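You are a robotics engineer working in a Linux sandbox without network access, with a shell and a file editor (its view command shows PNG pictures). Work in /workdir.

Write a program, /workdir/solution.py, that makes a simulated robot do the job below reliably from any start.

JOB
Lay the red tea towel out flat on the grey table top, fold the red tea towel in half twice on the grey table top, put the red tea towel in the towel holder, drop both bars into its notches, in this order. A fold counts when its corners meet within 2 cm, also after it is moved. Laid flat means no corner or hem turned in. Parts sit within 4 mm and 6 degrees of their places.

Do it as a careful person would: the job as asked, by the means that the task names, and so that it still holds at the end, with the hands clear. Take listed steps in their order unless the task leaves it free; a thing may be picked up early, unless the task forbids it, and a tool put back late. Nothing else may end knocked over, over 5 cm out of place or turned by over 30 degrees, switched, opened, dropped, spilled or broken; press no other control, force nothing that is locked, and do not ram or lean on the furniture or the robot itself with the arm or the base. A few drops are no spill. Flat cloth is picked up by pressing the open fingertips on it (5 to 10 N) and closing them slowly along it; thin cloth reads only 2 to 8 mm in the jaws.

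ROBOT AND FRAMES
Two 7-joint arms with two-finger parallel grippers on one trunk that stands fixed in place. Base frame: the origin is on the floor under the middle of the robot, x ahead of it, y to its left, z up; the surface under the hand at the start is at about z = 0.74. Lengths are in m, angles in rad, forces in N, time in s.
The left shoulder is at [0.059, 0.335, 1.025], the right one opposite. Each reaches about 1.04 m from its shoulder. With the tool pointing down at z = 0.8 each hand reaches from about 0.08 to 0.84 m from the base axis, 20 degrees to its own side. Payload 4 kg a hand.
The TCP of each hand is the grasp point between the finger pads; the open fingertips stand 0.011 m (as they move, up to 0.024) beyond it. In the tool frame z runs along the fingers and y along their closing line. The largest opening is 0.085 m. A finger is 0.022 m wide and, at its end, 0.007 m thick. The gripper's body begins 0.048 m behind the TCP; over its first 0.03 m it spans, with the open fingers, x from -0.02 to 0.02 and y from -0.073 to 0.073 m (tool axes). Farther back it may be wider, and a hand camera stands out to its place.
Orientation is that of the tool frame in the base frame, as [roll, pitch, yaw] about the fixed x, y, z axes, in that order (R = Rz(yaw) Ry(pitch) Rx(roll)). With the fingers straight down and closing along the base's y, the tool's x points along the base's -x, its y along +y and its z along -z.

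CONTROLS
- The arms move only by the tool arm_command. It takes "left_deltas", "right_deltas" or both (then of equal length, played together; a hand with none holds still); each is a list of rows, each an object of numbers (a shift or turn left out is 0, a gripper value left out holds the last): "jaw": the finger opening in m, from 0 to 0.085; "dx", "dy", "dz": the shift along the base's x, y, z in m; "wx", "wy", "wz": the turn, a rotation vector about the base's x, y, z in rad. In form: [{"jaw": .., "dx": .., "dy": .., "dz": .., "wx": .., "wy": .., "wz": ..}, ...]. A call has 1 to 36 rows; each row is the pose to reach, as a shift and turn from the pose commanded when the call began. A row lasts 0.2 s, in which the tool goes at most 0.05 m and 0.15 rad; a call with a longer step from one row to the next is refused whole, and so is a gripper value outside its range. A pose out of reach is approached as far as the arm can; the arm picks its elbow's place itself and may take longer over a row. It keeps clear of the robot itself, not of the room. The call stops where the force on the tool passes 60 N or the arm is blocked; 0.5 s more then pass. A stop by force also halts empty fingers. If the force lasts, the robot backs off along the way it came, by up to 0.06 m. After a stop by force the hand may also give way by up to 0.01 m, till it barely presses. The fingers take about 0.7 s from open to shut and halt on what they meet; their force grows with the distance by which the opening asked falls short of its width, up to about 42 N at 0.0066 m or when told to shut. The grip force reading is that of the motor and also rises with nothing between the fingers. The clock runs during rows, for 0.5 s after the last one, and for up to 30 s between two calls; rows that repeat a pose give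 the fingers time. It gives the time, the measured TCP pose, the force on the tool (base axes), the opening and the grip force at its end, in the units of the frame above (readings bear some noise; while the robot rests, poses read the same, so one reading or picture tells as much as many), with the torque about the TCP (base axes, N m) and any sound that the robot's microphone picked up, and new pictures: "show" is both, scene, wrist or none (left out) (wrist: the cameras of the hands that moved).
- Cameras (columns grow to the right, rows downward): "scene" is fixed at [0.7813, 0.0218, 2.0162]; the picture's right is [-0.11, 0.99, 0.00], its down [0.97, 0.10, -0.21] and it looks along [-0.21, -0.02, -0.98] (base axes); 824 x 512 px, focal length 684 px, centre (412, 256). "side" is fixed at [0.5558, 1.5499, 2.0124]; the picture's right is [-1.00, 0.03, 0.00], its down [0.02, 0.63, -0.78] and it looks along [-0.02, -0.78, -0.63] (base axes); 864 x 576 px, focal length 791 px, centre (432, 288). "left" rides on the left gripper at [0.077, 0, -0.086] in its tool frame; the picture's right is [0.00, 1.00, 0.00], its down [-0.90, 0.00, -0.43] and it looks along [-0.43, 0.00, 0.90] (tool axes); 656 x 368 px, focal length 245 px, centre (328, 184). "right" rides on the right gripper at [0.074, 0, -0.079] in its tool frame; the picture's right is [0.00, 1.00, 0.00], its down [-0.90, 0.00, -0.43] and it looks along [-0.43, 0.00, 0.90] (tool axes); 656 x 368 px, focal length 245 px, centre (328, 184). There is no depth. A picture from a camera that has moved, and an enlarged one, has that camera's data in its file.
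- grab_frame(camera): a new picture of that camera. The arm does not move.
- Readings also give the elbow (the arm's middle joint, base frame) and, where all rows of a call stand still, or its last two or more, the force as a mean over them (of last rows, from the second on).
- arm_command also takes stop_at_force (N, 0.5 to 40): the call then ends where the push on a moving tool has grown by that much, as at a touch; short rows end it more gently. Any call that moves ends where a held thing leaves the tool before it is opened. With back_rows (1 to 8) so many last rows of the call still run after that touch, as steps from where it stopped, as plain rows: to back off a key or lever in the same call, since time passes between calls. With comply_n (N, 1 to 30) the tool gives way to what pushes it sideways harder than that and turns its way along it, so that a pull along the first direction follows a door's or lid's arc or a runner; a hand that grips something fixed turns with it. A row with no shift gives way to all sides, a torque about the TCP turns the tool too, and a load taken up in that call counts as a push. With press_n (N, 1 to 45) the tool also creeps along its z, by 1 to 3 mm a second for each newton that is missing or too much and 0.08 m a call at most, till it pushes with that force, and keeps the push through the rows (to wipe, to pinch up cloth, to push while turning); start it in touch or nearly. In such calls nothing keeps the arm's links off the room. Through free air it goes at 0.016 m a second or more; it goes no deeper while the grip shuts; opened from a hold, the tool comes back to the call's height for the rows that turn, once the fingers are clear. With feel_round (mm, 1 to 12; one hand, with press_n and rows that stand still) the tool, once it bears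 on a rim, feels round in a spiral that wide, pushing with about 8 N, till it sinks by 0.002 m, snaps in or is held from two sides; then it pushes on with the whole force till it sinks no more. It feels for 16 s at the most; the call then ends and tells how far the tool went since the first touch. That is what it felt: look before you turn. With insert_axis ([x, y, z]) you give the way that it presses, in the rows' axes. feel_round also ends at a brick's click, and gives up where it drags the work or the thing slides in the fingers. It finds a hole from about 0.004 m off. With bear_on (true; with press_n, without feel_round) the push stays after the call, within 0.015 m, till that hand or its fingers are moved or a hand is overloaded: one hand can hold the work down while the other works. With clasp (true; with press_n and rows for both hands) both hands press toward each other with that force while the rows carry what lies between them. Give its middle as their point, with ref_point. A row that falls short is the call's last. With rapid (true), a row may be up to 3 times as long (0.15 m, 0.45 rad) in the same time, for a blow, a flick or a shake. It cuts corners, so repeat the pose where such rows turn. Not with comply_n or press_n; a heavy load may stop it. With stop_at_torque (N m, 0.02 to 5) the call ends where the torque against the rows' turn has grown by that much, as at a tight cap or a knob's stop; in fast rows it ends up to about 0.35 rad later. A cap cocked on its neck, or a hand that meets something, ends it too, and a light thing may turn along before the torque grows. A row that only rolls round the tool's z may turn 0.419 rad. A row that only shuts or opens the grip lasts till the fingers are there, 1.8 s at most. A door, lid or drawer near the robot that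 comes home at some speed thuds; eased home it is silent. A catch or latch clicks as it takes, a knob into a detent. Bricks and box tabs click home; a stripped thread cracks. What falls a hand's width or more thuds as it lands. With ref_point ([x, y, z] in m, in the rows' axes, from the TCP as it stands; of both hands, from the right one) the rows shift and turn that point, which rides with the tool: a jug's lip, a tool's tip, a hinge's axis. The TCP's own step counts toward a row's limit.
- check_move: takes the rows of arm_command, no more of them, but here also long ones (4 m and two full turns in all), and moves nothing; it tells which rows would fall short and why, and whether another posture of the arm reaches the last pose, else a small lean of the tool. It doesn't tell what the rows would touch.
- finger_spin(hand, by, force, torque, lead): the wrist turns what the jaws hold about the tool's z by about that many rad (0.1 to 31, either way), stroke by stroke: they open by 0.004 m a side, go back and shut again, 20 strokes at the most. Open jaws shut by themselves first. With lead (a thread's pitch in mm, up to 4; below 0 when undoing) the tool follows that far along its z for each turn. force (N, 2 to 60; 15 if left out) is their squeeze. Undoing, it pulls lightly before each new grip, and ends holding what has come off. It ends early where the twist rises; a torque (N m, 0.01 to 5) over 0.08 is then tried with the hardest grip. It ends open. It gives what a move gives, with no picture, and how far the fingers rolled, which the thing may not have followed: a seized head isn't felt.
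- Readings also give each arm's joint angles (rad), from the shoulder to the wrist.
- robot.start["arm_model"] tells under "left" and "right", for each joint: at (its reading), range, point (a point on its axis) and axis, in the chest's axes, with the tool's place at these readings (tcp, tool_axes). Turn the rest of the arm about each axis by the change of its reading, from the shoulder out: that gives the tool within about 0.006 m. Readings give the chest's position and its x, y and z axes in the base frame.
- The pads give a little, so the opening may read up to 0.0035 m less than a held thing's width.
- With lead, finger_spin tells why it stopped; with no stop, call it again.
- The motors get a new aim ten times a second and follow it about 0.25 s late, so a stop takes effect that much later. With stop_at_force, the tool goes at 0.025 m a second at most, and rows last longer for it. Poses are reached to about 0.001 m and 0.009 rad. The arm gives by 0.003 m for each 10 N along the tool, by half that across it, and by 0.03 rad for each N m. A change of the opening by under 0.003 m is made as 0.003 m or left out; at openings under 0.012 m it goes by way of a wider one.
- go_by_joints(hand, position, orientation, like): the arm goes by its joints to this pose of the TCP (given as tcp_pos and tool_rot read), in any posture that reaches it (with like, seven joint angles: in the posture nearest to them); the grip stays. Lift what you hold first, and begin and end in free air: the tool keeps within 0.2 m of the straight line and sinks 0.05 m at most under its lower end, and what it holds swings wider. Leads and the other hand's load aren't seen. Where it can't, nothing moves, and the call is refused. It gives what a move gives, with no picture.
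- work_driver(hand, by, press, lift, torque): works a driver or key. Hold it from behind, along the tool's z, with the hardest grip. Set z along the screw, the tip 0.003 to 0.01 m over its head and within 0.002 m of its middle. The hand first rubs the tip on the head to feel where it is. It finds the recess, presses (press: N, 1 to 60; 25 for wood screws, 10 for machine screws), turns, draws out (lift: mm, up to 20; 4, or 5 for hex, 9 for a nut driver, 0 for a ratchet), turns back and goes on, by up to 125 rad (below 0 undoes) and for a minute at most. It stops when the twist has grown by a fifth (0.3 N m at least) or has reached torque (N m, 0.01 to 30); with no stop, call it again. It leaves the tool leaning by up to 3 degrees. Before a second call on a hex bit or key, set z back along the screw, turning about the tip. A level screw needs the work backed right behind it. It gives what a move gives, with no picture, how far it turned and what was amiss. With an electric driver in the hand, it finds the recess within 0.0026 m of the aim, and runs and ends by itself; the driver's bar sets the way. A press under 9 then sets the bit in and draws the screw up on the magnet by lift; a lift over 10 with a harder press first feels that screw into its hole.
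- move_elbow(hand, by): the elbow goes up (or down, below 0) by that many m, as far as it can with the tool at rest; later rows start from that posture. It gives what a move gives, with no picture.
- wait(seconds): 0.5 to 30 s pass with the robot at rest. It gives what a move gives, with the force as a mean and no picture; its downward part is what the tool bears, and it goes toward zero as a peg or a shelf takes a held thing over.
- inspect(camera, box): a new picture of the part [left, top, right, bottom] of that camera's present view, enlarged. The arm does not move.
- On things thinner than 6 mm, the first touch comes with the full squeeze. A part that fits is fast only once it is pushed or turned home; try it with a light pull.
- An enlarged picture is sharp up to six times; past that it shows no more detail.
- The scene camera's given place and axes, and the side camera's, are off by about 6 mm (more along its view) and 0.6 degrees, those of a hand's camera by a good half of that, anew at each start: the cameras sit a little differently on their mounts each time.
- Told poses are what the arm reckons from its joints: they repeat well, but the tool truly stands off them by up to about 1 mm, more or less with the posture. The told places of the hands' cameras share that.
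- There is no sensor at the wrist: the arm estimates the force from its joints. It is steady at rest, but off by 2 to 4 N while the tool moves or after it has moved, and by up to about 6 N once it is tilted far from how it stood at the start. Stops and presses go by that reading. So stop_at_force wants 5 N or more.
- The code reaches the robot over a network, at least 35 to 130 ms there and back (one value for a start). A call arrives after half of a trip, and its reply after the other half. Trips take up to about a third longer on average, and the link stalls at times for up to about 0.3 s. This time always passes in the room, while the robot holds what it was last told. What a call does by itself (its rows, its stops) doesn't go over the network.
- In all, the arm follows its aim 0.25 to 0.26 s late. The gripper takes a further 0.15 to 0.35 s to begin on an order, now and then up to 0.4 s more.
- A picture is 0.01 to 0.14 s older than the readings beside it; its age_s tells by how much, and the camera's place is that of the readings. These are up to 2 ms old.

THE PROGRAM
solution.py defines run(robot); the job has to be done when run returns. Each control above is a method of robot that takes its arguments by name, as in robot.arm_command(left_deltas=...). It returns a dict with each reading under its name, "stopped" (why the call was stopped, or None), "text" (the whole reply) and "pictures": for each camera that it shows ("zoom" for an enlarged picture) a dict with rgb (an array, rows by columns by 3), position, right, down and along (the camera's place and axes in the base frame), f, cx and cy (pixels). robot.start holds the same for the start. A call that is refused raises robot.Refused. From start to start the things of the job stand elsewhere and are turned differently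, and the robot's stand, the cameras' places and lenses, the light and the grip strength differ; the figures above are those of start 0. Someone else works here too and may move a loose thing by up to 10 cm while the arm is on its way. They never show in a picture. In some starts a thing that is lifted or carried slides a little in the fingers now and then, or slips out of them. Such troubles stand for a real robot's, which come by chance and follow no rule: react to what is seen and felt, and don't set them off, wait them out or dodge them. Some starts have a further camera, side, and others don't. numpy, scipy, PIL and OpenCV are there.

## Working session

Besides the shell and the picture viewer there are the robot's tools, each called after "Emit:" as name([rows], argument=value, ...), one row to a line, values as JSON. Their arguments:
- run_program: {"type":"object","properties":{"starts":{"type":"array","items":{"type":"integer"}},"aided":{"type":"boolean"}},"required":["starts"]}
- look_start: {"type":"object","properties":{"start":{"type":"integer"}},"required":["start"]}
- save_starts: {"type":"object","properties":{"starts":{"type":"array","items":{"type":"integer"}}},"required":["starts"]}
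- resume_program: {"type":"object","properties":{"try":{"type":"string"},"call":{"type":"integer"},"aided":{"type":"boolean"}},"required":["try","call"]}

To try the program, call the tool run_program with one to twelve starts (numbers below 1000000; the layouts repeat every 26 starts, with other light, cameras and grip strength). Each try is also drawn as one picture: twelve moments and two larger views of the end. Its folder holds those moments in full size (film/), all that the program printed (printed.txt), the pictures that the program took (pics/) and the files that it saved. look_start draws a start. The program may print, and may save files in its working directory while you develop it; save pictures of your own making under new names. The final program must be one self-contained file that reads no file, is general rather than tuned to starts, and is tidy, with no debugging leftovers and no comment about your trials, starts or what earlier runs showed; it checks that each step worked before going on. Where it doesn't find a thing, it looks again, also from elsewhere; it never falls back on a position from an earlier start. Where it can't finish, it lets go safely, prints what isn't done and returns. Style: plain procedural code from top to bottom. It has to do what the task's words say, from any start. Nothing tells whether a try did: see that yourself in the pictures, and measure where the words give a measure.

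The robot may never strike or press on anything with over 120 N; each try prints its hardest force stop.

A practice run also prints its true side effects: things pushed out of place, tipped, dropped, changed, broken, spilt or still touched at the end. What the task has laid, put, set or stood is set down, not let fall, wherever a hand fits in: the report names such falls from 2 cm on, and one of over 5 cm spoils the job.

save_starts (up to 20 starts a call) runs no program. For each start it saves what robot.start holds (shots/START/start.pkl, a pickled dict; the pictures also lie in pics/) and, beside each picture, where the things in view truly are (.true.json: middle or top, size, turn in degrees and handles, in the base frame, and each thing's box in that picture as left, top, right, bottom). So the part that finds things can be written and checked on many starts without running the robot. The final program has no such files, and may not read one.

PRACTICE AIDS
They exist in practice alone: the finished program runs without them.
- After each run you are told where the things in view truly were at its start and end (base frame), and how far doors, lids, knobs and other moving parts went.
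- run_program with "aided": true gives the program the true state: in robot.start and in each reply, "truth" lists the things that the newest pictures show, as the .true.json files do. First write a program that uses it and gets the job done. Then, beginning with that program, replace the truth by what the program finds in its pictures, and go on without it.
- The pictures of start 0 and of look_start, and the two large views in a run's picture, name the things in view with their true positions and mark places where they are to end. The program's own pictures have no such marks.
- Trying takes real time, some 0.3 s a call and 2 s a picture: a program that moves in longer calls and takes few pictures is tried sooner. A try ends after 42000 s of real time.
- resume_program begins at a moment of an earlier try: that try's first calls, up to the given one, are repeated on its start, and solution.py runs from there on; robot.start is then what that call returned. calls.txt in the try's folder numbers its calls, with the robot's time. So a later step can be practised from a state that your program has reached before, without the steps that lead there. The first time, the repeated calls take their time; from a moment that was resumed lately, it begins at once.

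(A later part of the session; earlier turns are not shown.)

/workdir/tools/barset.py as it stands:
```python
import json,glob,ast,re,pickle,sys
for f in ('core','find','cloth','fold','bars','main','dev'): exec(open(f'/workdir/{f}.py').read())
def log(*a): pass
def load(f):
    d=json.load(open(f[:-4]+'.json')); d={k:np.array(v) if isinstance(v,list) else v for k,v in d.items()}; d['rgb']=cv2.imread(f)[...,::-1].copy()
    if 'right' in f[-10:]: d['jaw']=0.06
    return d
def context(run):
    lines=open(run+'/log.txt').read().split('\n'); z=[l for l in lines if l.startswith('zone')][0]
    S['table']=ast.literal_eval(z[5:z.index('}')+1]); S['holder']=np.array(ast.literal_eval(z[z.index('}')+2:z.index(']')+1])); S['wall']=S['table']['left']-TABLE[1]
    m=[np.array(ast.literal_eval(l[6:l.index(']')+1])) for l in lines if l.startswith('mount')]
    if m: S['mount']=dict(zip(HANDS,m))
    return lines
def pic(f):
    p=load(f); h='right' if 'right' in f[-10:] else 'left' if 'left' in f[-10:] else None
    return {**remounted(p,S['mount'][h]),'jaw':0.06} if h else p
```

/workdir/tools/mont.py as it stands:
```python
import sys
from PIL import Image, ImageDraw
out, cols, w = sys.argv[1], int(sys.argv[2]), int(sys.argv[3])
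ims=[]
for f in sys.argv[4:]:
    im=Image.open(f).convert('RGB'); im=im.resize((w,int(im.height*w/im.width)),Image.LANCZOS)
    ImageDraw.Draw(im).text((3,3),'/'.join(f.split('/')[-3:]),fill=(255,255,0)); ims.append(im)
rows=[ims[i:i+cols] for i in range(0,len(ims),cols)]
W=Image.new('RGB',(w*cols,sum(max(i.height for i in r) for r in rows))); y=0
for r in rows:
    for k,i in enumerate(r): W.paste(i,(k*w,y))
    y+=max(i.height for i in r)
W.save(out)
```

```bash
cd /workdir && cat tools/fake.py tools/build.py tools/f1.py; ls tools; ls keep077; ls keep077/* | head -80
```

```text
# kinematic dry run (least-change IK) of the fold / carry / look / bar motions for all table places
import pickle,sys
for f in ('core','find','cloth','fold','bars','main','dev','exp'): exec(open(f'/workdir/{f}.py').read())
L=[]
def log(*a): L.append(a)
def st(*a): pass
def gaps(): return ''
def trace(*a): pass
def keep(*a): pass
def jw(*a): pass
def edge_middle(box,way,reach): return box['middle']+way*reach
def dump(*a): pass
def watch(*a): pass
def close_look(aims):
    look({h: {**over(h, t["point"] + 0.02 * t["inward"], yaw, 0.225, 0.24), "jaw": 0.07} for h, (t, yaw) in aims.items()}); return {h:t for h,(t,y) in aims.items()}
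class Fake:
    class Refused(Exception): pass
    def __init__(s,start):
        s.q={h:np.array(start[h+'_joint angles'],float) for h in HANDS}; s.t=0; s.stat={}; s.jaw=dict.fromkeys(HANDS,0.085); s.grip=0.004
    def rep(s):
        d={'stopped':None,'text':'','time_s':s.t,'chest position':[0,0,1.025],'pictures':{h:{'position':np.zeros(3),'right':UP,'down':UP,'along':UP,'rgb':0} for h in HANDS}}
        for h in HANDS:
            p,ax,_=arm_at(h,s.q[h]); d.update({h+'_tcp_pos':p[-1],h+'_tool_rot':Rotation.from_matrix(ax).as_euler('xyz'),h+'_width':max(s.grip,s.jaw[h]),h+'_joint angles':s.q[h].tolist()})
        return d
    def grab_frame(s,camera): return s.rep()
    def tally(s):
        x=s.stat; x['gap']=min(x.get('gap',9),clearance(s.q)); x['wall']=min(x.get('wall',9),wall_gap('right',[s.q['right']]))
        for h in HANDS:
            lo,hi=np.transpose(S['arms'][h]['range']); room=np.minimum(s.q[h]-lo,hi-s.q[h])
            if room.min()<x.get('room',(9,))[0]: x['room']=(room.min(),h[0]+str(room.argmin()+1))
    def go_by_joints(s,hand,position,orientation,like):
        dev=norm(arm_at(hand,(s.q[hand]+like)/2)[0][-1]-position); s.stat['dev']=max(s.stat.get('dev',0),dev*(1 if holds(hand) else 0.3)); s.q[hand]=np.array(like); s.stat['n']=s.stat.get('n',0)+1; s.t+=2; s.tally(); return s.rep()
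    def arm_command(s,**k):
        hs=[h for h in HANDS if h+'_deltas' in k]; base={h:arm_at(h,s.q[h]) for h in hs}; prev={h:np.zeros(6) for h in hs}; n=len(k[hs[0]+'_deltas']); assert 1<=n<=36
        for i in range(n):
            for h in hs:
                row=k[h+'_deltas'][i]; v=np.array([row[x] for x in ('dx','dy','dz','wx','wy','wz')]); s.jaw[h]=row.get('jaw',s.jaw[h]); assert 0<=s.jaw[h]<=0.085
                assert norm(v[:3]-prev[h][:3])<=0.05 and norm(turn_vector(turn(v[3:])@turn(prev[h][3:]).T))<=0.15,(v,prev); prev[h]=v
                for _ in range(3):
                    p,ax,J=arm_at(h,s.q[h]); e=np.r_[base[h][0][-1]+v[:3]-p[-1],turn_vector(turn(v[3:])@base[h][1]@ax.T)]
                    s.q[h]=s.q[h]+J.T@np.linalg.solve(J@J.T+1e-5*np.eye(6),e)
            s.tally()
        s.t+=0.2*n+0.5
        return s.rep()
def stage(name,fn,keep=False):
    r=None
    if not keep: S['robot'].stat={}
    try: r=fn(); err=''
    except Retry as e: err='!!'+str(e)
    x=S['robot'].stat; room=x.get('room',(9,''))
    print(f" {name}:"+(f"g{x['gap']*1000:.0f}" if x.get('gap',9)<0.06 else '')+(f"w{x['wall']*1000:.0f}" if x.get('wall',9)<0.05 else '')+(f"[{room[1]} {room[0]:.2f}]" if room[0]<0.1 else '')+(f"e{x['n']}" if 'n' in x else '')+(f"d{x['dev']*1000:.0f}" if x.get('dev',0)>0.004 else '')+''.join('FLIP' for h in HANDS if abs(S['robot'].q[h][2])>1.4)+err,end='',flush=True); S['robot'].stat={}; return r
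LAY={0:(.578,.026),1:(.678,-.424),4:(.578,-.374),5:(.678,.026),6:(.778,.026),7:(.578,-.174),9:(.728,-.324),10:(.728,-.024),13:(.628,-.024),15:(.678,-.074),17:(.578,-.274),11:(.778,-.224),8:(.628,-.224),14:(.778,-.124)}
def setup(i):
    tb=LAY[i]; start=pickle.load(open(f'/workdir/shots/{i}/start.pkl','rb')); S['arms']=start['arm_model']; S['now']=start
    for h in HANDS: S.pop(h,None)
    S['robot']=Fake(start); note(S['robot'].rep())
    for h in HANDS: read_hand(h)
    set_table(tb); S['holder']=np.array([tb[0]-.06,tb[1]-.3,0,0]); return tb
if __name__=='__main__':
  only=sys.argv[1].split(',') if len(sys.argv)>1 else None
  for kv in sys.argv[2:]: P[kv.split('=')[0]]=float(kv.split('=')[1])
  want=lambda k: only is None or k in only
  for i in LAY:
    tb=setup(i); T=S['table']; print(tb,end='')
    stage('sv',survey_pictures); m=np.array([T['front']+SHORT/2,T['middle']])
    ends=[dict(point=np.array([T['front']+.02,T['middle']+k*.245]),inward=unit([1,-k]),clean=True) for k in (1,-1)]
    if want('flat'):
      _zv,_ft=zone_view,find_tips
      zone_view=lambda *a:None; show=lambda *a,**k:None
      for holder in HANDS:
        def seq():
            global find_tips,zone_view
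            move({OTHER[holder]: park(OTHER[holder], T['middle'])})
            take_tip(holder,dict(point=np.array([tb[0]-.1,T['middle']+.05*SIDE[holder]]),inward=along(1.0+i),clean=True))
            y=np.clip(0.0,T['middle']-.15,T['middle']+.15)
            find_tips=lambda v:[dict(point=np.array([T['near']+.07,y]),inward=along(0.2*SIDE[holder]),clean=True)]; zone_view=lambda *a:1
            take_lowest(holder); zone_view=lambda *a:None
            lay_diagonal(); k=HANDS[i%2]; hand_over(OTHER[k])
            find_tips=lambda v:[dict(point=S[k]['tip'][:2]+[-.26,-SIDE[k]*.39],inward=unit([1,SIDE[k]*.2]),clean=True,angle=1.5,weave=1)]; zone_view=lambda *a:1
            take_peak(OTHER[k]); zone_view=lambda *a:None
            span=stretch(.39,.38,LONG); draw_in(span,SHORT,T['front']+SHORT-.015,.014); let_go(); survey_pictures()
        stage('open'+holder[0],seq)
      zone_view,find_tips=_zv,_ft
      stage('cal',lambda:[look({h: over(h, m+[0,SIDE[h]*.16], side_yaw(h) + SIDE[h] * by, height, 0.2) for h in HANDS}) for by, height in ((0.0, 0.26), (math.pi / 2, 0.3), (math.pi, 0.26), (math.pi, 0.44), (math.pi / 2, 0.44))]+[survey_pictures(),look({h: over(h, m+[0,SIDE[h]*.2], side_yaw(h), 0.27, 0.2) for h in HANDS})])
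      stage('hem',lambda:lay_from_hem(ends,0.0,True))
      def drop(hs):
        move(pair(T['near']+.08,.39,.38,yaw=math.pi,lean=(0,0),jaw=0.0))
        for h in hs: S[h]['jaw']=0.04
        put_down()
      stage('pd',lambda:[drop(x) for x in ([],['left'],['right'])])
    if want('fold'):
      stage('f1',lambda:[survey_pictures(),first_fold(dict(middle=m,way=np.array([0,1.]),length=LONG,breadth=SHORT))])
      m=np.array([T['front']+SHORT/4,strip_y()]); survey_pictures(); look({h: over(h, m+[0,SIDE[h]*.2], side_yaw(h), 0.27, 0.2) for h in HANDS})
      def see_stack(hand,middle,way,base=0.0):
        look({hand: {**over(hand, middle, math.pi + wrap(heading(way) - math.pi / 2, math.pi), 0.32, 0.2), "jaw": 0.085}}); return dict(middle=middle,way=way,length=.246,breadth=.178,view=0)
      edge_from=lambda *a:.123
      sp=dict(middle=m,way=along(math.pi/2+P.get('skew',0)),length=.494,breadth=.178,view=0)
      corner_near=lambda v,g,u,w:g; held_depth=lambda p,d:d; P['fake']=1
      cloth_view=lambda *a:1; show=lambda *a,**k:None
      _tf=take_flap if '_tf' not in globals() else _tf
      def take_flap(*a):
        d=_tf(*a); stage('K',lambda:0,keep=True); return d
      g=stage('f2',lambda:second_fold(sp))
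      if g is not None:
        b=stage('lk',lambda:[look({'right':over('right',S['holder'][:2],math.pi,.44,.22)}),see_stack('right',g,np.array([0,-1.]))])
        stage('in',lambda:[into_holder(b[1]),log('END',S['right']['tip'][:2]-S['holder'][:2],S['right']['yaw']),see_stack('right',S['holder'][:2],np.array([0,-1.]))])
        print([(np.round(l[1],3).tolist(),round(math.degrees(l[2])-180)) for l in L if l[0]=='END'][-1:],end='')
        def fb():
            look({"right": over("right", S['holder'][:2] + [0.0, 0.1], math.pi, 0.44, 0.22)}); move({"left": park("left", S["table"]["middle"])})
            pinch_ridge({'right':S['holder'][:2]},[0,1.],.05,.016); move({"right": {"tip": at(S['holder'][:2], 0.55)}}, speed=0.15); put_down()
        stage('fb',fb)
    if want('bars'):
      move({'left':park('left',T['middle'])}); S['robot'].grip=SHAFT; see_holder=lambda:(look({'right':over('right',S['holder'][:2],math.pi,.44,.22)}),(S['holder'],0))[1]
      for side,dx,dy,a in ((-1,-.17,0.05,1.5),(1,-.24,-0.01,1.65)):
        def seq():
            look({'right':{**over('right',S['holder'][:2],math.pi,.44,.22),'jaw':.085}}); look({"right": over("right", S['holder'][:2]-[.2,0], math.pi, 0.4)})
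            bar=np.r_[S['holder'][:2]+[dx,dy],a,0]
            look({"right":over("right", bar[:2], math.pi + wrap(bar[2] + math.pi / 2, math.pi), 0.24, 0.1)})
            set_bar(bar,side); move({"right": [{"jaw": 0.026}, {}, {}, {}]}); rise(0.14)
        stage('bar',seq)
    print([l for l in L if 'winding' in l[0]][:2] or ''); L.clear()
import sys
src=''.join(open(f'/workdir/{f}.py').read().rstrip('\n')+'\n\n\n' for f in ('core','find','cloth','fold','bars','main','dev'))
open('/workdir/solution.py','w').write(src.rstrip('\n')+'\n')
import sys,ast,re,numpy as np
np.set_printoptions(suppress=True,linewidth=200)
for r in sys.argv[1:]:
    L=open(r+'/log.txt').read().split('\n')
    for j,l in enumerate(L):
        if l.startswith('FLAT'):
            print('==',r)
            k=max(i for i in range(j) if L[i].startswith('[survey'))
            n=0
            for i in range(k,len(L)):
                if L[i].startswith('['):
                    tag=L[i][1:L[i].index(']')]
                    c=np.array(ast.literal_eval(L[i+1].strip()[:L[i+1].strip().index(']]')+2])); c[:,2]-=.74
                    tips=[np.array(ast.literal_eval(x)) for x in re.findall(r'[lr]:(\[[^\]]*\])',L[i])]
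                    print(f'{tag:7}',(c*1000).round().astype(int).tolist(),L[i+1].split(']]')[1][:14],[ (t*1000-[0,0,740]).round().astype(int).tolist() for t in tips] if tag!='survey' else '')
                    if tag=='survey':
                        n+=1
                        if n==2: break
__pycache__
barchk.py
barchk2.py
barchk3.py
bars_068.py
bars_077.py
barset.py
brief.py
build.py
cloth_021.py
cloth_024.py
cloth_028.py
cloth_030.py
cloth_045.py
cloth_052.py
cloth_053.py
cloth_056.py
cloth_075.py
cloth_077.py
cloth_old.py
core_052.py
core_056.py
core_077.py
corners.py
crop.py
curl.py
damage.py
dev_077.py
ed.py
exp009.py
exp_049.py
exp_051.py
exp_062.py
exp_064.py
exp_066.py
f1.py
f1scan.py
f2scan.py
fake.py
fake2.py
fake3.py
flatfit.py
fold_021.py
fold_024.py
fold_028.py
fold_030.py
fold_042.py
fold_043.py
fold_045.py
fold_052.py
fold_053.py
fold_056.py
fold_060.py
fold_066.py
fold_068.py
fold_075.py
fold_077.py
guard.py
ik.py
ikfit.py
last.sh
main_052.py
main_053.py
main_060.py
main_066.py
main_075.py
main_077.py
mont.py
names.py
short.py
solution_045.py
solution_051.py
solution_full.py
states.py
tbars.py
tbars2.py
tedge.py
tfind.py
tfind2.py
twist.py
viewpkl.py
077_start0
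077_start1
077_start11
077_start13
077_start14
077_start16
077_start18
077_start2
077_start3
077_start5
077_start7
077_start8
keep077/077_start0:
calib.pkl
calls.txt
film
film.png
joints.pkl
log.txt
pics
printed.txt
solution.py
v01_survey.jpg
v01_survey.pkl
v02_closel.jpg
v02_closel.pkl
v03_strip.jpg
v03_strip.pkl
v04_closer.jpg
v04_closer.pkl
v05_twist.jpg
v05_twist.pkl
v06_peak.jpg
v06_peak.pkl
v07_closer.jpg
v07_closer.pkl
v08_survey.jpg
v08_survey.pkl
v09_survey.jpg
v09_survey.pkl
v10_closel.jpg
v10_closel.pkl
v11_closer.jpg
v11_closer.pkl
v12_survey.jpg
v12_survey.pkl
v13_closel.jpg
v13_closel.pkl
v14_closer.jpg
v14_closer.pkl
v15_survey.jpg
v15_survey.pkl
v16_measure.jpg
v16_measure.pkl
v17_survey.jpg
v17_survey.pkl
v18_measure.jpg
v18_measure.pkl
v19_fold.jpg
v19_fold.pkl
v20_level.jpg
v20_level.pkl
v21_levelr.jpg
v22_holder.jpg
v22_holder.pkl
v23_stack.jpg
v23_stack.pkl
v24_carry.jpg
v25_stack.jpg
v25_stack.pkl
v26_holder.jpg
v26_holder.pkl
v27_bar.jpg
v27_bar.pkl
v28_holder.jpg
v28_holder.pkl
v29_holder.jpg
v29_holder.pkl
v30_bar.jpg
v30_bar.pkl
v31_holder.jpg
v31_holder.pkl
v32_holder.jpg
v32_holder.pkl

keep077/077_start1:
calib.pkl
calls.txt
film
film.png
joints.pkl
log.txt
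```

```bash
cd /workdir && for s in 0 1 2 3 5 7 8 11 13 14 16 18; do echo "== $s"; grep -E "^(FLAT|FOLD1|FOLD2|IN|BARS|TROUBLE|AGAIN|SIDES|gaps)" keep077/077_start$s/log.txt | cut -c1-190 | awk '/^gaps/{g=$0;next}{print} END{print g}' | tr '\n' '|' | sed 's/\[\[[^|]*\]\]//g'; echo; grep "^\[end\]" keep077/077_start$s/log.txt | cut -c1-40; done
```

```text
== 0
FLAT|FOLD1|SIDES first fold [0.492, 0.178] len l/r [0.007, -0.002] br behind/ahead [-0.0, 0.002] [0.025, 0.004, 0.498, 0.485, 0.498, 0.485] [[0.372, -0.068, 0.741], [0.379, -0.055, 0.761], [0.372, 0.43|FOLD2|SIDES second fold [0.245, 0.178] len l/r [0.001, 0.005] br behind/ahead [0.002, 0.002] [0.01, 0.002, 0.014, 0.002, 0.013, 0.004] [[0.368, 0.429, 0.754], [0.369, 0.426, 0.744], [0.37, 0.426, |IN|SIDES towel in the holder [0.245, 0.178] len l/r [0.001, 0.004] br behind/ahead [0.004, -0.001] [0.007, 0.001, 0.012, 0.004, 0.01, 0.006] [[0.439, -0.143, 0.76], [0.439, -0.143, 0.753], [0.4|BARS|gaps [0.007, 0.001, 0.012, 0.004, 0.01, 0.006] [([0.518, -0.274, 0.77], -90.0, 0)] [([0.517, -0.343, 0.793], -90.0, 0), ([0.518, -0.203, 0.793], 90.0, 0)]|
[end] t=346.0 real=3039 l:[0.389, 0.653,
== 1
TROUBLE time cap|gaps [0.327, 0.334, 0.439, 0.434, 0.545, 0.55] [] [([0.386, -0.74, 0.751], -4.0, 0), ([0.456, -0.742, 0.751], -179.0, 0)]|
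[end] t=528.7 real=4884 l:[0.375, -0.031
== 2
FLAT|FOLD1|SIDES first fold [0.491, 0.177] len l/r [0.017, 0.002] br behind/ahead [-0.004, -0.001] [0.011, 0.02, 0.493, 0.495, 0.506, 0.482] [[0.379, 0.086, 0.743], [0.38, 0.075, 0.744], [0.392, -0.42,|AGAIN: the hanging corners are not firmly held|TROUBLE time cap|gaps [0.164, 0.104, 0.03, 0.084, 0.09, 0.17] [([0.618, -0.674, 0.77], -90.0, 0)] [([0.381, -0.644, 0.751], -178.0, 0), ([0.453, -0.625, 0.751], 178.0, 0)]|
[end] t=538.8 real=5452 l:[0.544, -0.01,
== 3
TROUBLE the towel does not lie flat|gaps [0.196, 0.037, 0.064, 0.116, 0.101, 0.145] [] [([0.367, -0.697, 0.751], 178.0, 0), ([0.454, -0.747, 0.751], -176.0, 0)]|
[end] t=211.2 real=937 l:[0.391, 0.119, 
== 5
TROUBLE time cap|gaps [0.096, 0.14, 0.197, 0.151, 0.141, 0.261] [([0.618, -0.274, 0.77], -90.0, 0)] [([0.394, -0.242, 0.751], 178.0, 0), ([0.445, -0.279, 0.751], 179.0, 0)]|
[end] t=540.8 real=5186 l:[0.669, 0.213,
== 7
FLAT|FOLD1|SIDES first fold [0.494, 0.177] len l/r [0.007, -0.0] br behind/ahead [0.003, 0.001] [0.009, 0.005, 0.495, 0.495, 0.499, 0.491] [[0.374, -0.278, 0.743], [0.371, -0.274, 0.75], [0.373, 0.221,|FOLD2|SIDES second fold [0.246, 0.177] len l/r [-0.013, 0.004] br behind/ahead [0.008, 0.008] [0.007, 0.005, 0.012, 0.004, 0.01, 0.007] [[0.362, 0.215, 0.747], [0.367, 0.214, 0.742], [0.37, 0.211,|IN|SIDES towel in the holder [0.246, 0.177] len l/r [-0.003, 0.001] br behind/ahead [0.008, 0.001] [0.007, 0.001, 0.012, 0.006, 0.012, 0.006] [[0.428, -0.343, 0.755], [0.432, -0.341, 0.75], [0.|TROUBLE time cap|gaps [0.007, 0.001, 0.012, 0.006, 0.012, 0.006] [([0.518, -0.474, 0.77], -90.0, 0)] [([0.271, -0.492, 0.751], -179.0, 0), ([0.519, -0.544, 0.793], -90.0, 0)]|
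[end] t=514.5 real=3402 l:[0.39, 0.437, 
== 8
FLAT|FOLD1|SIDES first fold [0.489, 0.176] len l/r [0.006, 0.004] br behind/ahead [0.016, -0.002] [0.012, 0.029, 0.497, 0.488, 0.494, 0.492] [[0.385, 0.231, 0.747], [0.376, 0.226, 0.741], [0.358, -0.26|AGAIN: the corners of the first fold do not meet|FLAT|TROUBLE time cap|gaps [0.031, 0.034, 0.341, 0.336, 0.348, 0.327] [([0.518, -0.474, 0.77], -90.0, 0)] [([0.264, -0.445, 0.751], 178.0, 0), ([0.332, -0.449, 0.751], 173.0, 0)]|
[end] t=534.0 real=4791 l:[0.584, 0.256,
== 11
FLAT|FOLD1|SIDES first fold [0.492, 0.176] len l/r [0.004, 0.0] br behind/ahead [0.011, -0.005] [0.01, 0.032, 0.492, 0.491, 0.487, 0.496] [[0.384, 0.134, 0.755], [0.382, 0.138, 0.746], [0.357, -0.352, |FOLD2|SIDES second fold [0.246, 0.176] len l/r [-0.005, -0.0] br behind/ahead [0.006, 0.009] [0.009, 0.169, 0.143, 0.024, 0.026, 0.146] [[0.379, 0.134, 0.752], [0.378, 0.137, 0.744], [0.362, 0.154|IN|SIDES towel in the holder [0.246, 0.176] len l/r [-0.006, 0.0] br behind/ahead [0.014, 0.012] [0.009, 0.166, 0.144, 0.023, 0.026, 0.15] [[0.544, -0.498, 0.755], [0.542, -0.492, 0.749], [0.51|TROUBLE time cap|gaps [0.009, 0.166, 0.144, 0.023, 0.026, 0.15] [([0.618, -0.624, 0.77], -90.0, 0)] [([0.618, -0.694, 0.793], 90.0, 0), ([0.454, -0.64, 0.751], -178.0, 0)]|
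[end] t=533.0 real=3671 l:[0.454, -0.074
== 13
FLAT|FOLD1|SIDES first fold [0.49, 0.178] len l/r [0.011, -0.004] br behind/ahead [-0.002, 0.001] [0.003, 0.003, 0.497, 0.498, 0.499, 0.496] [[0.372, 0.434, 0.745], [0.373, 0.433, 0.742], [0.372, -0.06|FOLD2|SIDES second fold [0.244, 0.178] len l/r [0.002, 0.006] br behind/ahead [0.002, 0.003] [0.002, 0.008, 0.009, 0.017, 0.016, 0.01] [[0.369, 0.431, 0.742], [0.37, 0.43, 0.741], [0.372, 0.431, 0|IN|SIDES towel in the holder [0.244, 0.178] len l/r [-0.0, 0.007] br behind/ahead [0.009, -0.005] [0.002, 0.023, 0.008, 0.026, 0.024, 0.009] [[0.488, -0.195, 0.752], [0.489, -0.194, 0.75], [0.4|BARS|gaps [0.002, 0.023, 0.008, 0.026, 0.024, 0.009] [([0.568, -0.324, 0.77], -90.0, 0)] [([0.569, -0.393, 0.793], 90.0, 0), ([0.566, -0.253, 0.793], 90.0, 0)]|
[end] t=349.4 real=3127 l:[0.39, 0.654, 
== 14
FLAT|FOLD1|SIDES first fold [0.496, 0.178] len l/r [0.004, -0.001] br behind/ahead [0.001, 0.002] [0.013, 0.005, 0.498, 0.49, 0.497, 0.491] [[0.416, -0.131, 0.741], [0.417, -0.124, 0.752], [0.414, 0.36|FOLD2|SIDES second fold [0.248, 0.178] len l/r [0.002, 0.001] br behind/ahead [0.001, 0.004] [0.011, 0.003, 0.014, 0.002, 0.013, 0.004] [[0.412, 0.359, 0.755], [0.411, 0.356, 0.744], [0.412, 0.355|IN|SIDES towel in the holder [0.248, 0.178] len l/r [-0.0, 0.001] br behind/ahead [0.002, -0.001] [0.01, 0.002, 0.013, 0.003, 0.011, 0.005] [[0.589, -0.2, 0.762], [0.588, -0.202, 0.752], [0.59,|TROUBLE time cap|gaps [0.01, 0.002, 0.013, 0.003, 0.011, 0.004] [] [([0.713, 0.13, 0.753], 84.0, 90), ([0.677, -0.393, 0.793], -76.0, 0)]|
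[end] t=548.9 real=3677 l:[0.433, 0.492,
== 16
FLAT|FOLD1|SIDES first fold [0.496, 0.178] len l/r [0.005, 0.0] br behind/ahead [-0.001, 0.002] [0.016, 0.006, 0.494, 0.487, 0.498, 0.483] [[0.377, -0.083, 0.741], [0.382, -0.072, 0.751], [0.371, 0.415|FOLD2|SIDES second fold [0.247, 0.178] len l/r [-0.006, 0.006] br behind/ahead [0.003, 0.004] [0.017, 0.004, 0.02, 0.005, 0.017, 0.005] [[0.367, 0.41, 0.759], [0.375, 0.409, 0.744], [0.37, 0.408, |IN|SIDES towel in the holder [0.247, 0.178] len l/r [-0.0, 0.003] br behind/ahead [0.007, -0.003] [0.016, 0.003, 0.019, 0.004, 0.017, 0.003] [[0.54, -0.151, 0.766], [0.548, -0.148, 0.752], [0.5|BARS|gaps [0.016, 0.003, 0.019, 0.004, 0.017, 0.003] [([0.618, -0.274, 0.77], -90.0, 0)] [([0.619, -0.344, 0.793], 90.0, 0), ([0.618, -0.205, 0.793], -90.0, 0)]|
[end] t=474.7 real=4292 l:[0.389, 0.632,
== 18
FLAT|FOLD1|SIDES first fold [0.497, 0.177] len l/r [0.004, -0.0] br behind/ahead [0.002, 0.003] [0.004, 0.006, 0.492, 0.495, 0.497, 0.49] [[0.47, -0.071, 0.745], [0.467, -0.069, 0.744], [0.465, 0.426, |FOLD2|SIDES second fold [0.248, 0.177] len l/r [-0.013, 0.005] br behind/ahead [0.003, 0.004] [0.006, 0.006, 0.014, 0.01, 0.01, 0.016] [[0.458, 0.424, 0.751], [0.458, 0.43, 0.749], [0.461, 0.423, |IN|SIDES towel in the holder [0.248, 0.177] len l/r [-0.001, 0.003] br behind/ahead [0.013, -0.004] [0.02, 0.006, 0.027, 0.01, 0.025, 0.015] [[0.621, -0.17, 0.761], [0.626, -0.151, 0.761], [0.6|BARS|gaps [0.02, 0.006, 0.027, 0.01, 0.025, 0.015] [([0.718, -0.274, 0.77], -90.0, 0)] [([0.719, -0.344, 0.793], 90.0, 0), ([0.718, -0.204, 0.793], -90.0, 0)]|
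[end] t=368.2 real=3200 l:[0.48, 0.647, 
```

```bash
cd /workdir && cat /tmp/t3.py; python3 tools/f1.py keep077/077_start{0,2,8,11,13} | cut -c1-220
```

```text
exec(open('/workdir/tools/barset.py').read())
import sys; sys.path.insert(0,'/workdir/tools')
ims=[]
for run in sorted(glob.glob('/workdir/keep077/*')+glob.glob('/workdir/runs/076*')+glob.glob('/workdir/runs/068*')):
    context(run)
    for f in sorted(glob.glob(run+'/v*_survey.pkl')):
        pics,tr=pickle.load(open(f,'rb')); v=zone_view(pics)
        if v is None or v['area']/(LONG*SHORT)<0.62: continue
        S['truth']=tr
        near,far=hem_corners(v,-1),hem_corners(v,1); c=tc() if thing('red tea towel') else None
        def d(h): return None if not h else [(round(k['blunt']*1000),*(lambda i:(round(norm(c[i,:2]-k['point'])*1000),round((c[i,2]-.74)*1000)))(np.argmin(np.linalg.norm(c[:,:2]-k['point'],axis=1)))) for k in h.values()]
        print(f.split('/')[-2],f.split('/')[-1][:3],round(v['area']/(LONG*SHORT),2),d(near),d(far))
== keep077/077_start0
survey  [[727, -30, 13], [386, -21, 19], [379, 463, 1], [726, 460, 15]]  0.99 0.759  
shut    [[714, -33, 11], [403, -21, 19], [396, 468, 1], [712, 464, 14]]  0.93 0.76  [[557, 446, 2], [554, -12, 2]]
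hang    [[562, -66, 50], [531, -51, 53], [568, 431, 48], [577, 429, 55]]  0.14 0.963  [[554, 408, 210], [554, -44, 211]]
over    [[212, -64, -80], [174, -52, -79], [203, 433, -78], [221, 428, -73]]  0.11 0.834  [[195, 410, 80], [194, -46, 80]]
laid    [[372, -68, 1], [379, -55, 21], [372, 430, 5], [374, 430, 1]]  0.49 0.763  [[533, 410, 10], [533, -46, 9]]
survey  [[372, -68, 1], [379, -55, 21], [372, 430, 5], [374, 430, 1]]  0.51 0.761  
== keep077/077_start2
survey  [[732, 51, 12], [383, 51, 1], [383, -445, 1], [728, -425, 18]]  0.98 0.758  
shut    [[719, 55, 9], [399, 43, 1], [418, -453, 1], [715, -432, 18]]  0.9 0.759  [[556, 33, 1], [557, -424, 2]]
shut    [[708, 55, 8], [408, 47, 1], [412, -450, 1], [706, -434, 18]]  0.88 0.767  [[555, 26, 1], [556, -417, 1]]
hang    [[572, 84, 52], [564, 75, 56], [564, -419, 67], [583, -398, 57]]  0.15 0.964  [[555, 62, 210], [554, -378, 210]]
over    [[319, 84, -78], [311, 75, -75], [307, -419, -64], [329, -398, -72]]  0.16 0.833  [[293, 64, 79], [293, -378, 79]]
laid    [[379, 86, 3], [380, 76, 4], [392, -420, 5], [377, -407, 2]]  0.49 0.764  [[533, 63, 10], [534, -380, 10]]
survey  [[379, 86, 3], [380, 75, 4], [392, -420, 5], [377, -407, 2]]  0.5 0.76  
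== keep077/077_start8
survey  [[374, 257, 1], [717, 245, 11], [734, -229, 1], [391, -239, 1]]  0.97 0.751  
shut    [[411, 265, 1], [707, 250, 11], [723, -236, 1], [406, -230, 1]]  0.9 0.763  [[547, 240, 2], [560, -214, 2]]
hang    [[565, 229, 58], [575, 214, 57], [557, -263, 26], [557, -265, 56]]  0.12 0.959  [[552, 205, 210], [552, -245, 209]]
over    [[196, 229, -69], [209, 213, -76], [192, -264, -105], [189, -265, -75]]  0.12 0.828  [[188, 205, 80], [188, -246, 81]]
laid    [[386, 232, 6], [376, 226, 1], [358, -262, 13], [385, -266, 2]]  0.5 0.76  [[532, 206, 11], [533, -246, 10]]
survey  [[385, 231, 7], [376, 226, 1], [358, -262, 13], [385, -266, 2]]  0.51 0.756  
== keep077/077_start8
survey  [[369, 241, 1], [715, 247, 13], [741, -231, 1], [400, -255, 1]]  0.97 0.753  
shut    [[405, 249, 1], [703, 248, 13], [727, -242, 1], [423, -247, 1]]  0.89 0.762  [[543, 229, 2], [566, -223, 1]]
hang    [[577, 224, 55], [584, 213, 57], [566, -273, 48], [557, -270, 65]]  0.13 0.959  [[553, 205, 209], [553, -244, 210]]
end     [[542, 233, 3], [511, 232, 2], [411, -89, 1], [385, -70, 12]]  0.27 0.784  [[584, 256, 249], [656, -233, 250]]
== keep077/077_start11
survey  [[373, 94, 1], [719, 101, 5], [750, -377, 9], [406, -401, 1]]  0.97 0.75  
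shut    [[394, 93, 1], [707, 104, 6], [743, -388, 6], [433, -402, 1]]  0.91 0.761  [[548, 84, 2], [573, -373, 2]]
hang    [[564, 133, 50], [573, 132, 58], [584, -356, 34], [569, -361, 71]]  0.13 0.96  [[559, 116, 209], [560, -337, 209]]
over    [[292, 132, -79], [302, 132, -71], [312, -356, -96], [300, -362, -57]]  0.12 0.831  [[287, 116, 80], [288, -340, 81]]
laid    [[385, 136, 13], [381, 137, 6], [360, -353, 1], [392, -359, 2]]  0.5 0.766  [[533, 117, 11], [532, -339, 10]]
survey  [[384, 134, 15], [382, 138, 6], [357, -352, 1], [388, -358, 3]]  0.51 0.764  
== keep077/077_start13
survey  [[385, 440, 3], [724, 423, 19], [721, -57, 14], [379, -58, 1]]  0.98 0.759  
shut    [[403, 441, 1], [714, 429, 20], [716, -65, 9], [394, -57, 1]]  0.93 0.76  [[562, 416, 2], [553, -38, 3]]
hang    [[568, 433, 49], [581, 428, 58], [580, -57, 49], [568, -58, 47]]  0.14 0.962  [[555, 408, 210], [556, -41, 210]]
over    [[253, 434, -79], [265, 429, -71], [265, -58, -80], [254, -58, -82]]  0.14 0.833  [[239, 410, 80], [239, -43, 80]]
laid    [[372, 434, 5], [373, 433, 2], [372, -65, 1], [372, -63, 3]]  0.49 0.763  [[533, 409, 11], [533, -43, 11]]
survey  [[372, 434, 5], [373, 433, 2], [372, -65, 1], [372, -63, 3]]  0.5 0.757  
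```

```bash
cd /workdir && cat tools/barset.py tools/ed.py; ls keep077/077_start11/ | grep -E "measure|stack" | tr '\n' ' '; diff bars.py tools/bars_077.py | head -20; nproc
```

```text
import json,glob,ast,re,pickle,sys
for f in ('core','find','cloth','fold','bars','main','dev'): exec(open(f'/workdir/{f}.py').read())
def log(*a): pass
def load(f):
    d=json.load(open(f[:-4]+'.json')); d={k:np.array(v) if isinstance(v,list) else v for k,v in d.items()}; d['rgb']=cv2.imread(f)[...,::-1].copy()
    if 'right' in f[-10:]: d['jaw']=0.06
    return d
def context(run):
    lines=open(run+'/log.txt').read().split('\n'); z=[l for l in lines if l.startswith('zone')][0]
    S['table']=ast.literal_eval(z[5:z.index('}')+1]); S['holder']=np.array(ast.literal_eval(z[z.index('}')+2:z.index(']')+1])); S['wall']=S['table']['left']-TABLE[1]
    m=[np.array(ast.literal_eval(l[6:l.index(']')+1])) for l in lines if l.startswith('mount')]
    if m: S['mount']=dict(zip(HANDS,m))
    return lines
def pic(f):
    p=load(f); h='right' if 'right' in f[-10:] else 'left' if 'left' in f[-10:] else None
    return {**remounted(p,S['mount'][h]),'jaw':0.06} if h else p
def sub(path, old, new, count=1):
    s=open(path).read(); assert s.count(old)>=1,(path,old); s=s.replace(old,new) if count==0 else s.replace(old,new,count); open(path,'w').write(s)
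def between(path,a,b,new):
    s=open(path).read(); i=s.index(a); j=s.index(b,i); open(path,'w').write(s[:i]+new+s[j:])
v17_measure.jpg v17_measure.pkl v19_measure.jpg v19_measure.pkl v24_stack.jpg v24_stack.pkl v26_stack.jpg v26_stack.pkl 2
```

```bash
cd /workdir && python3 tools/mont.py /tmp/m.png 2 700 $(ls keep077/077_start11/*measure.jpg) $(ls keep077/077_start11/*stack.jpg) && echo ok
```

```text
ok
```

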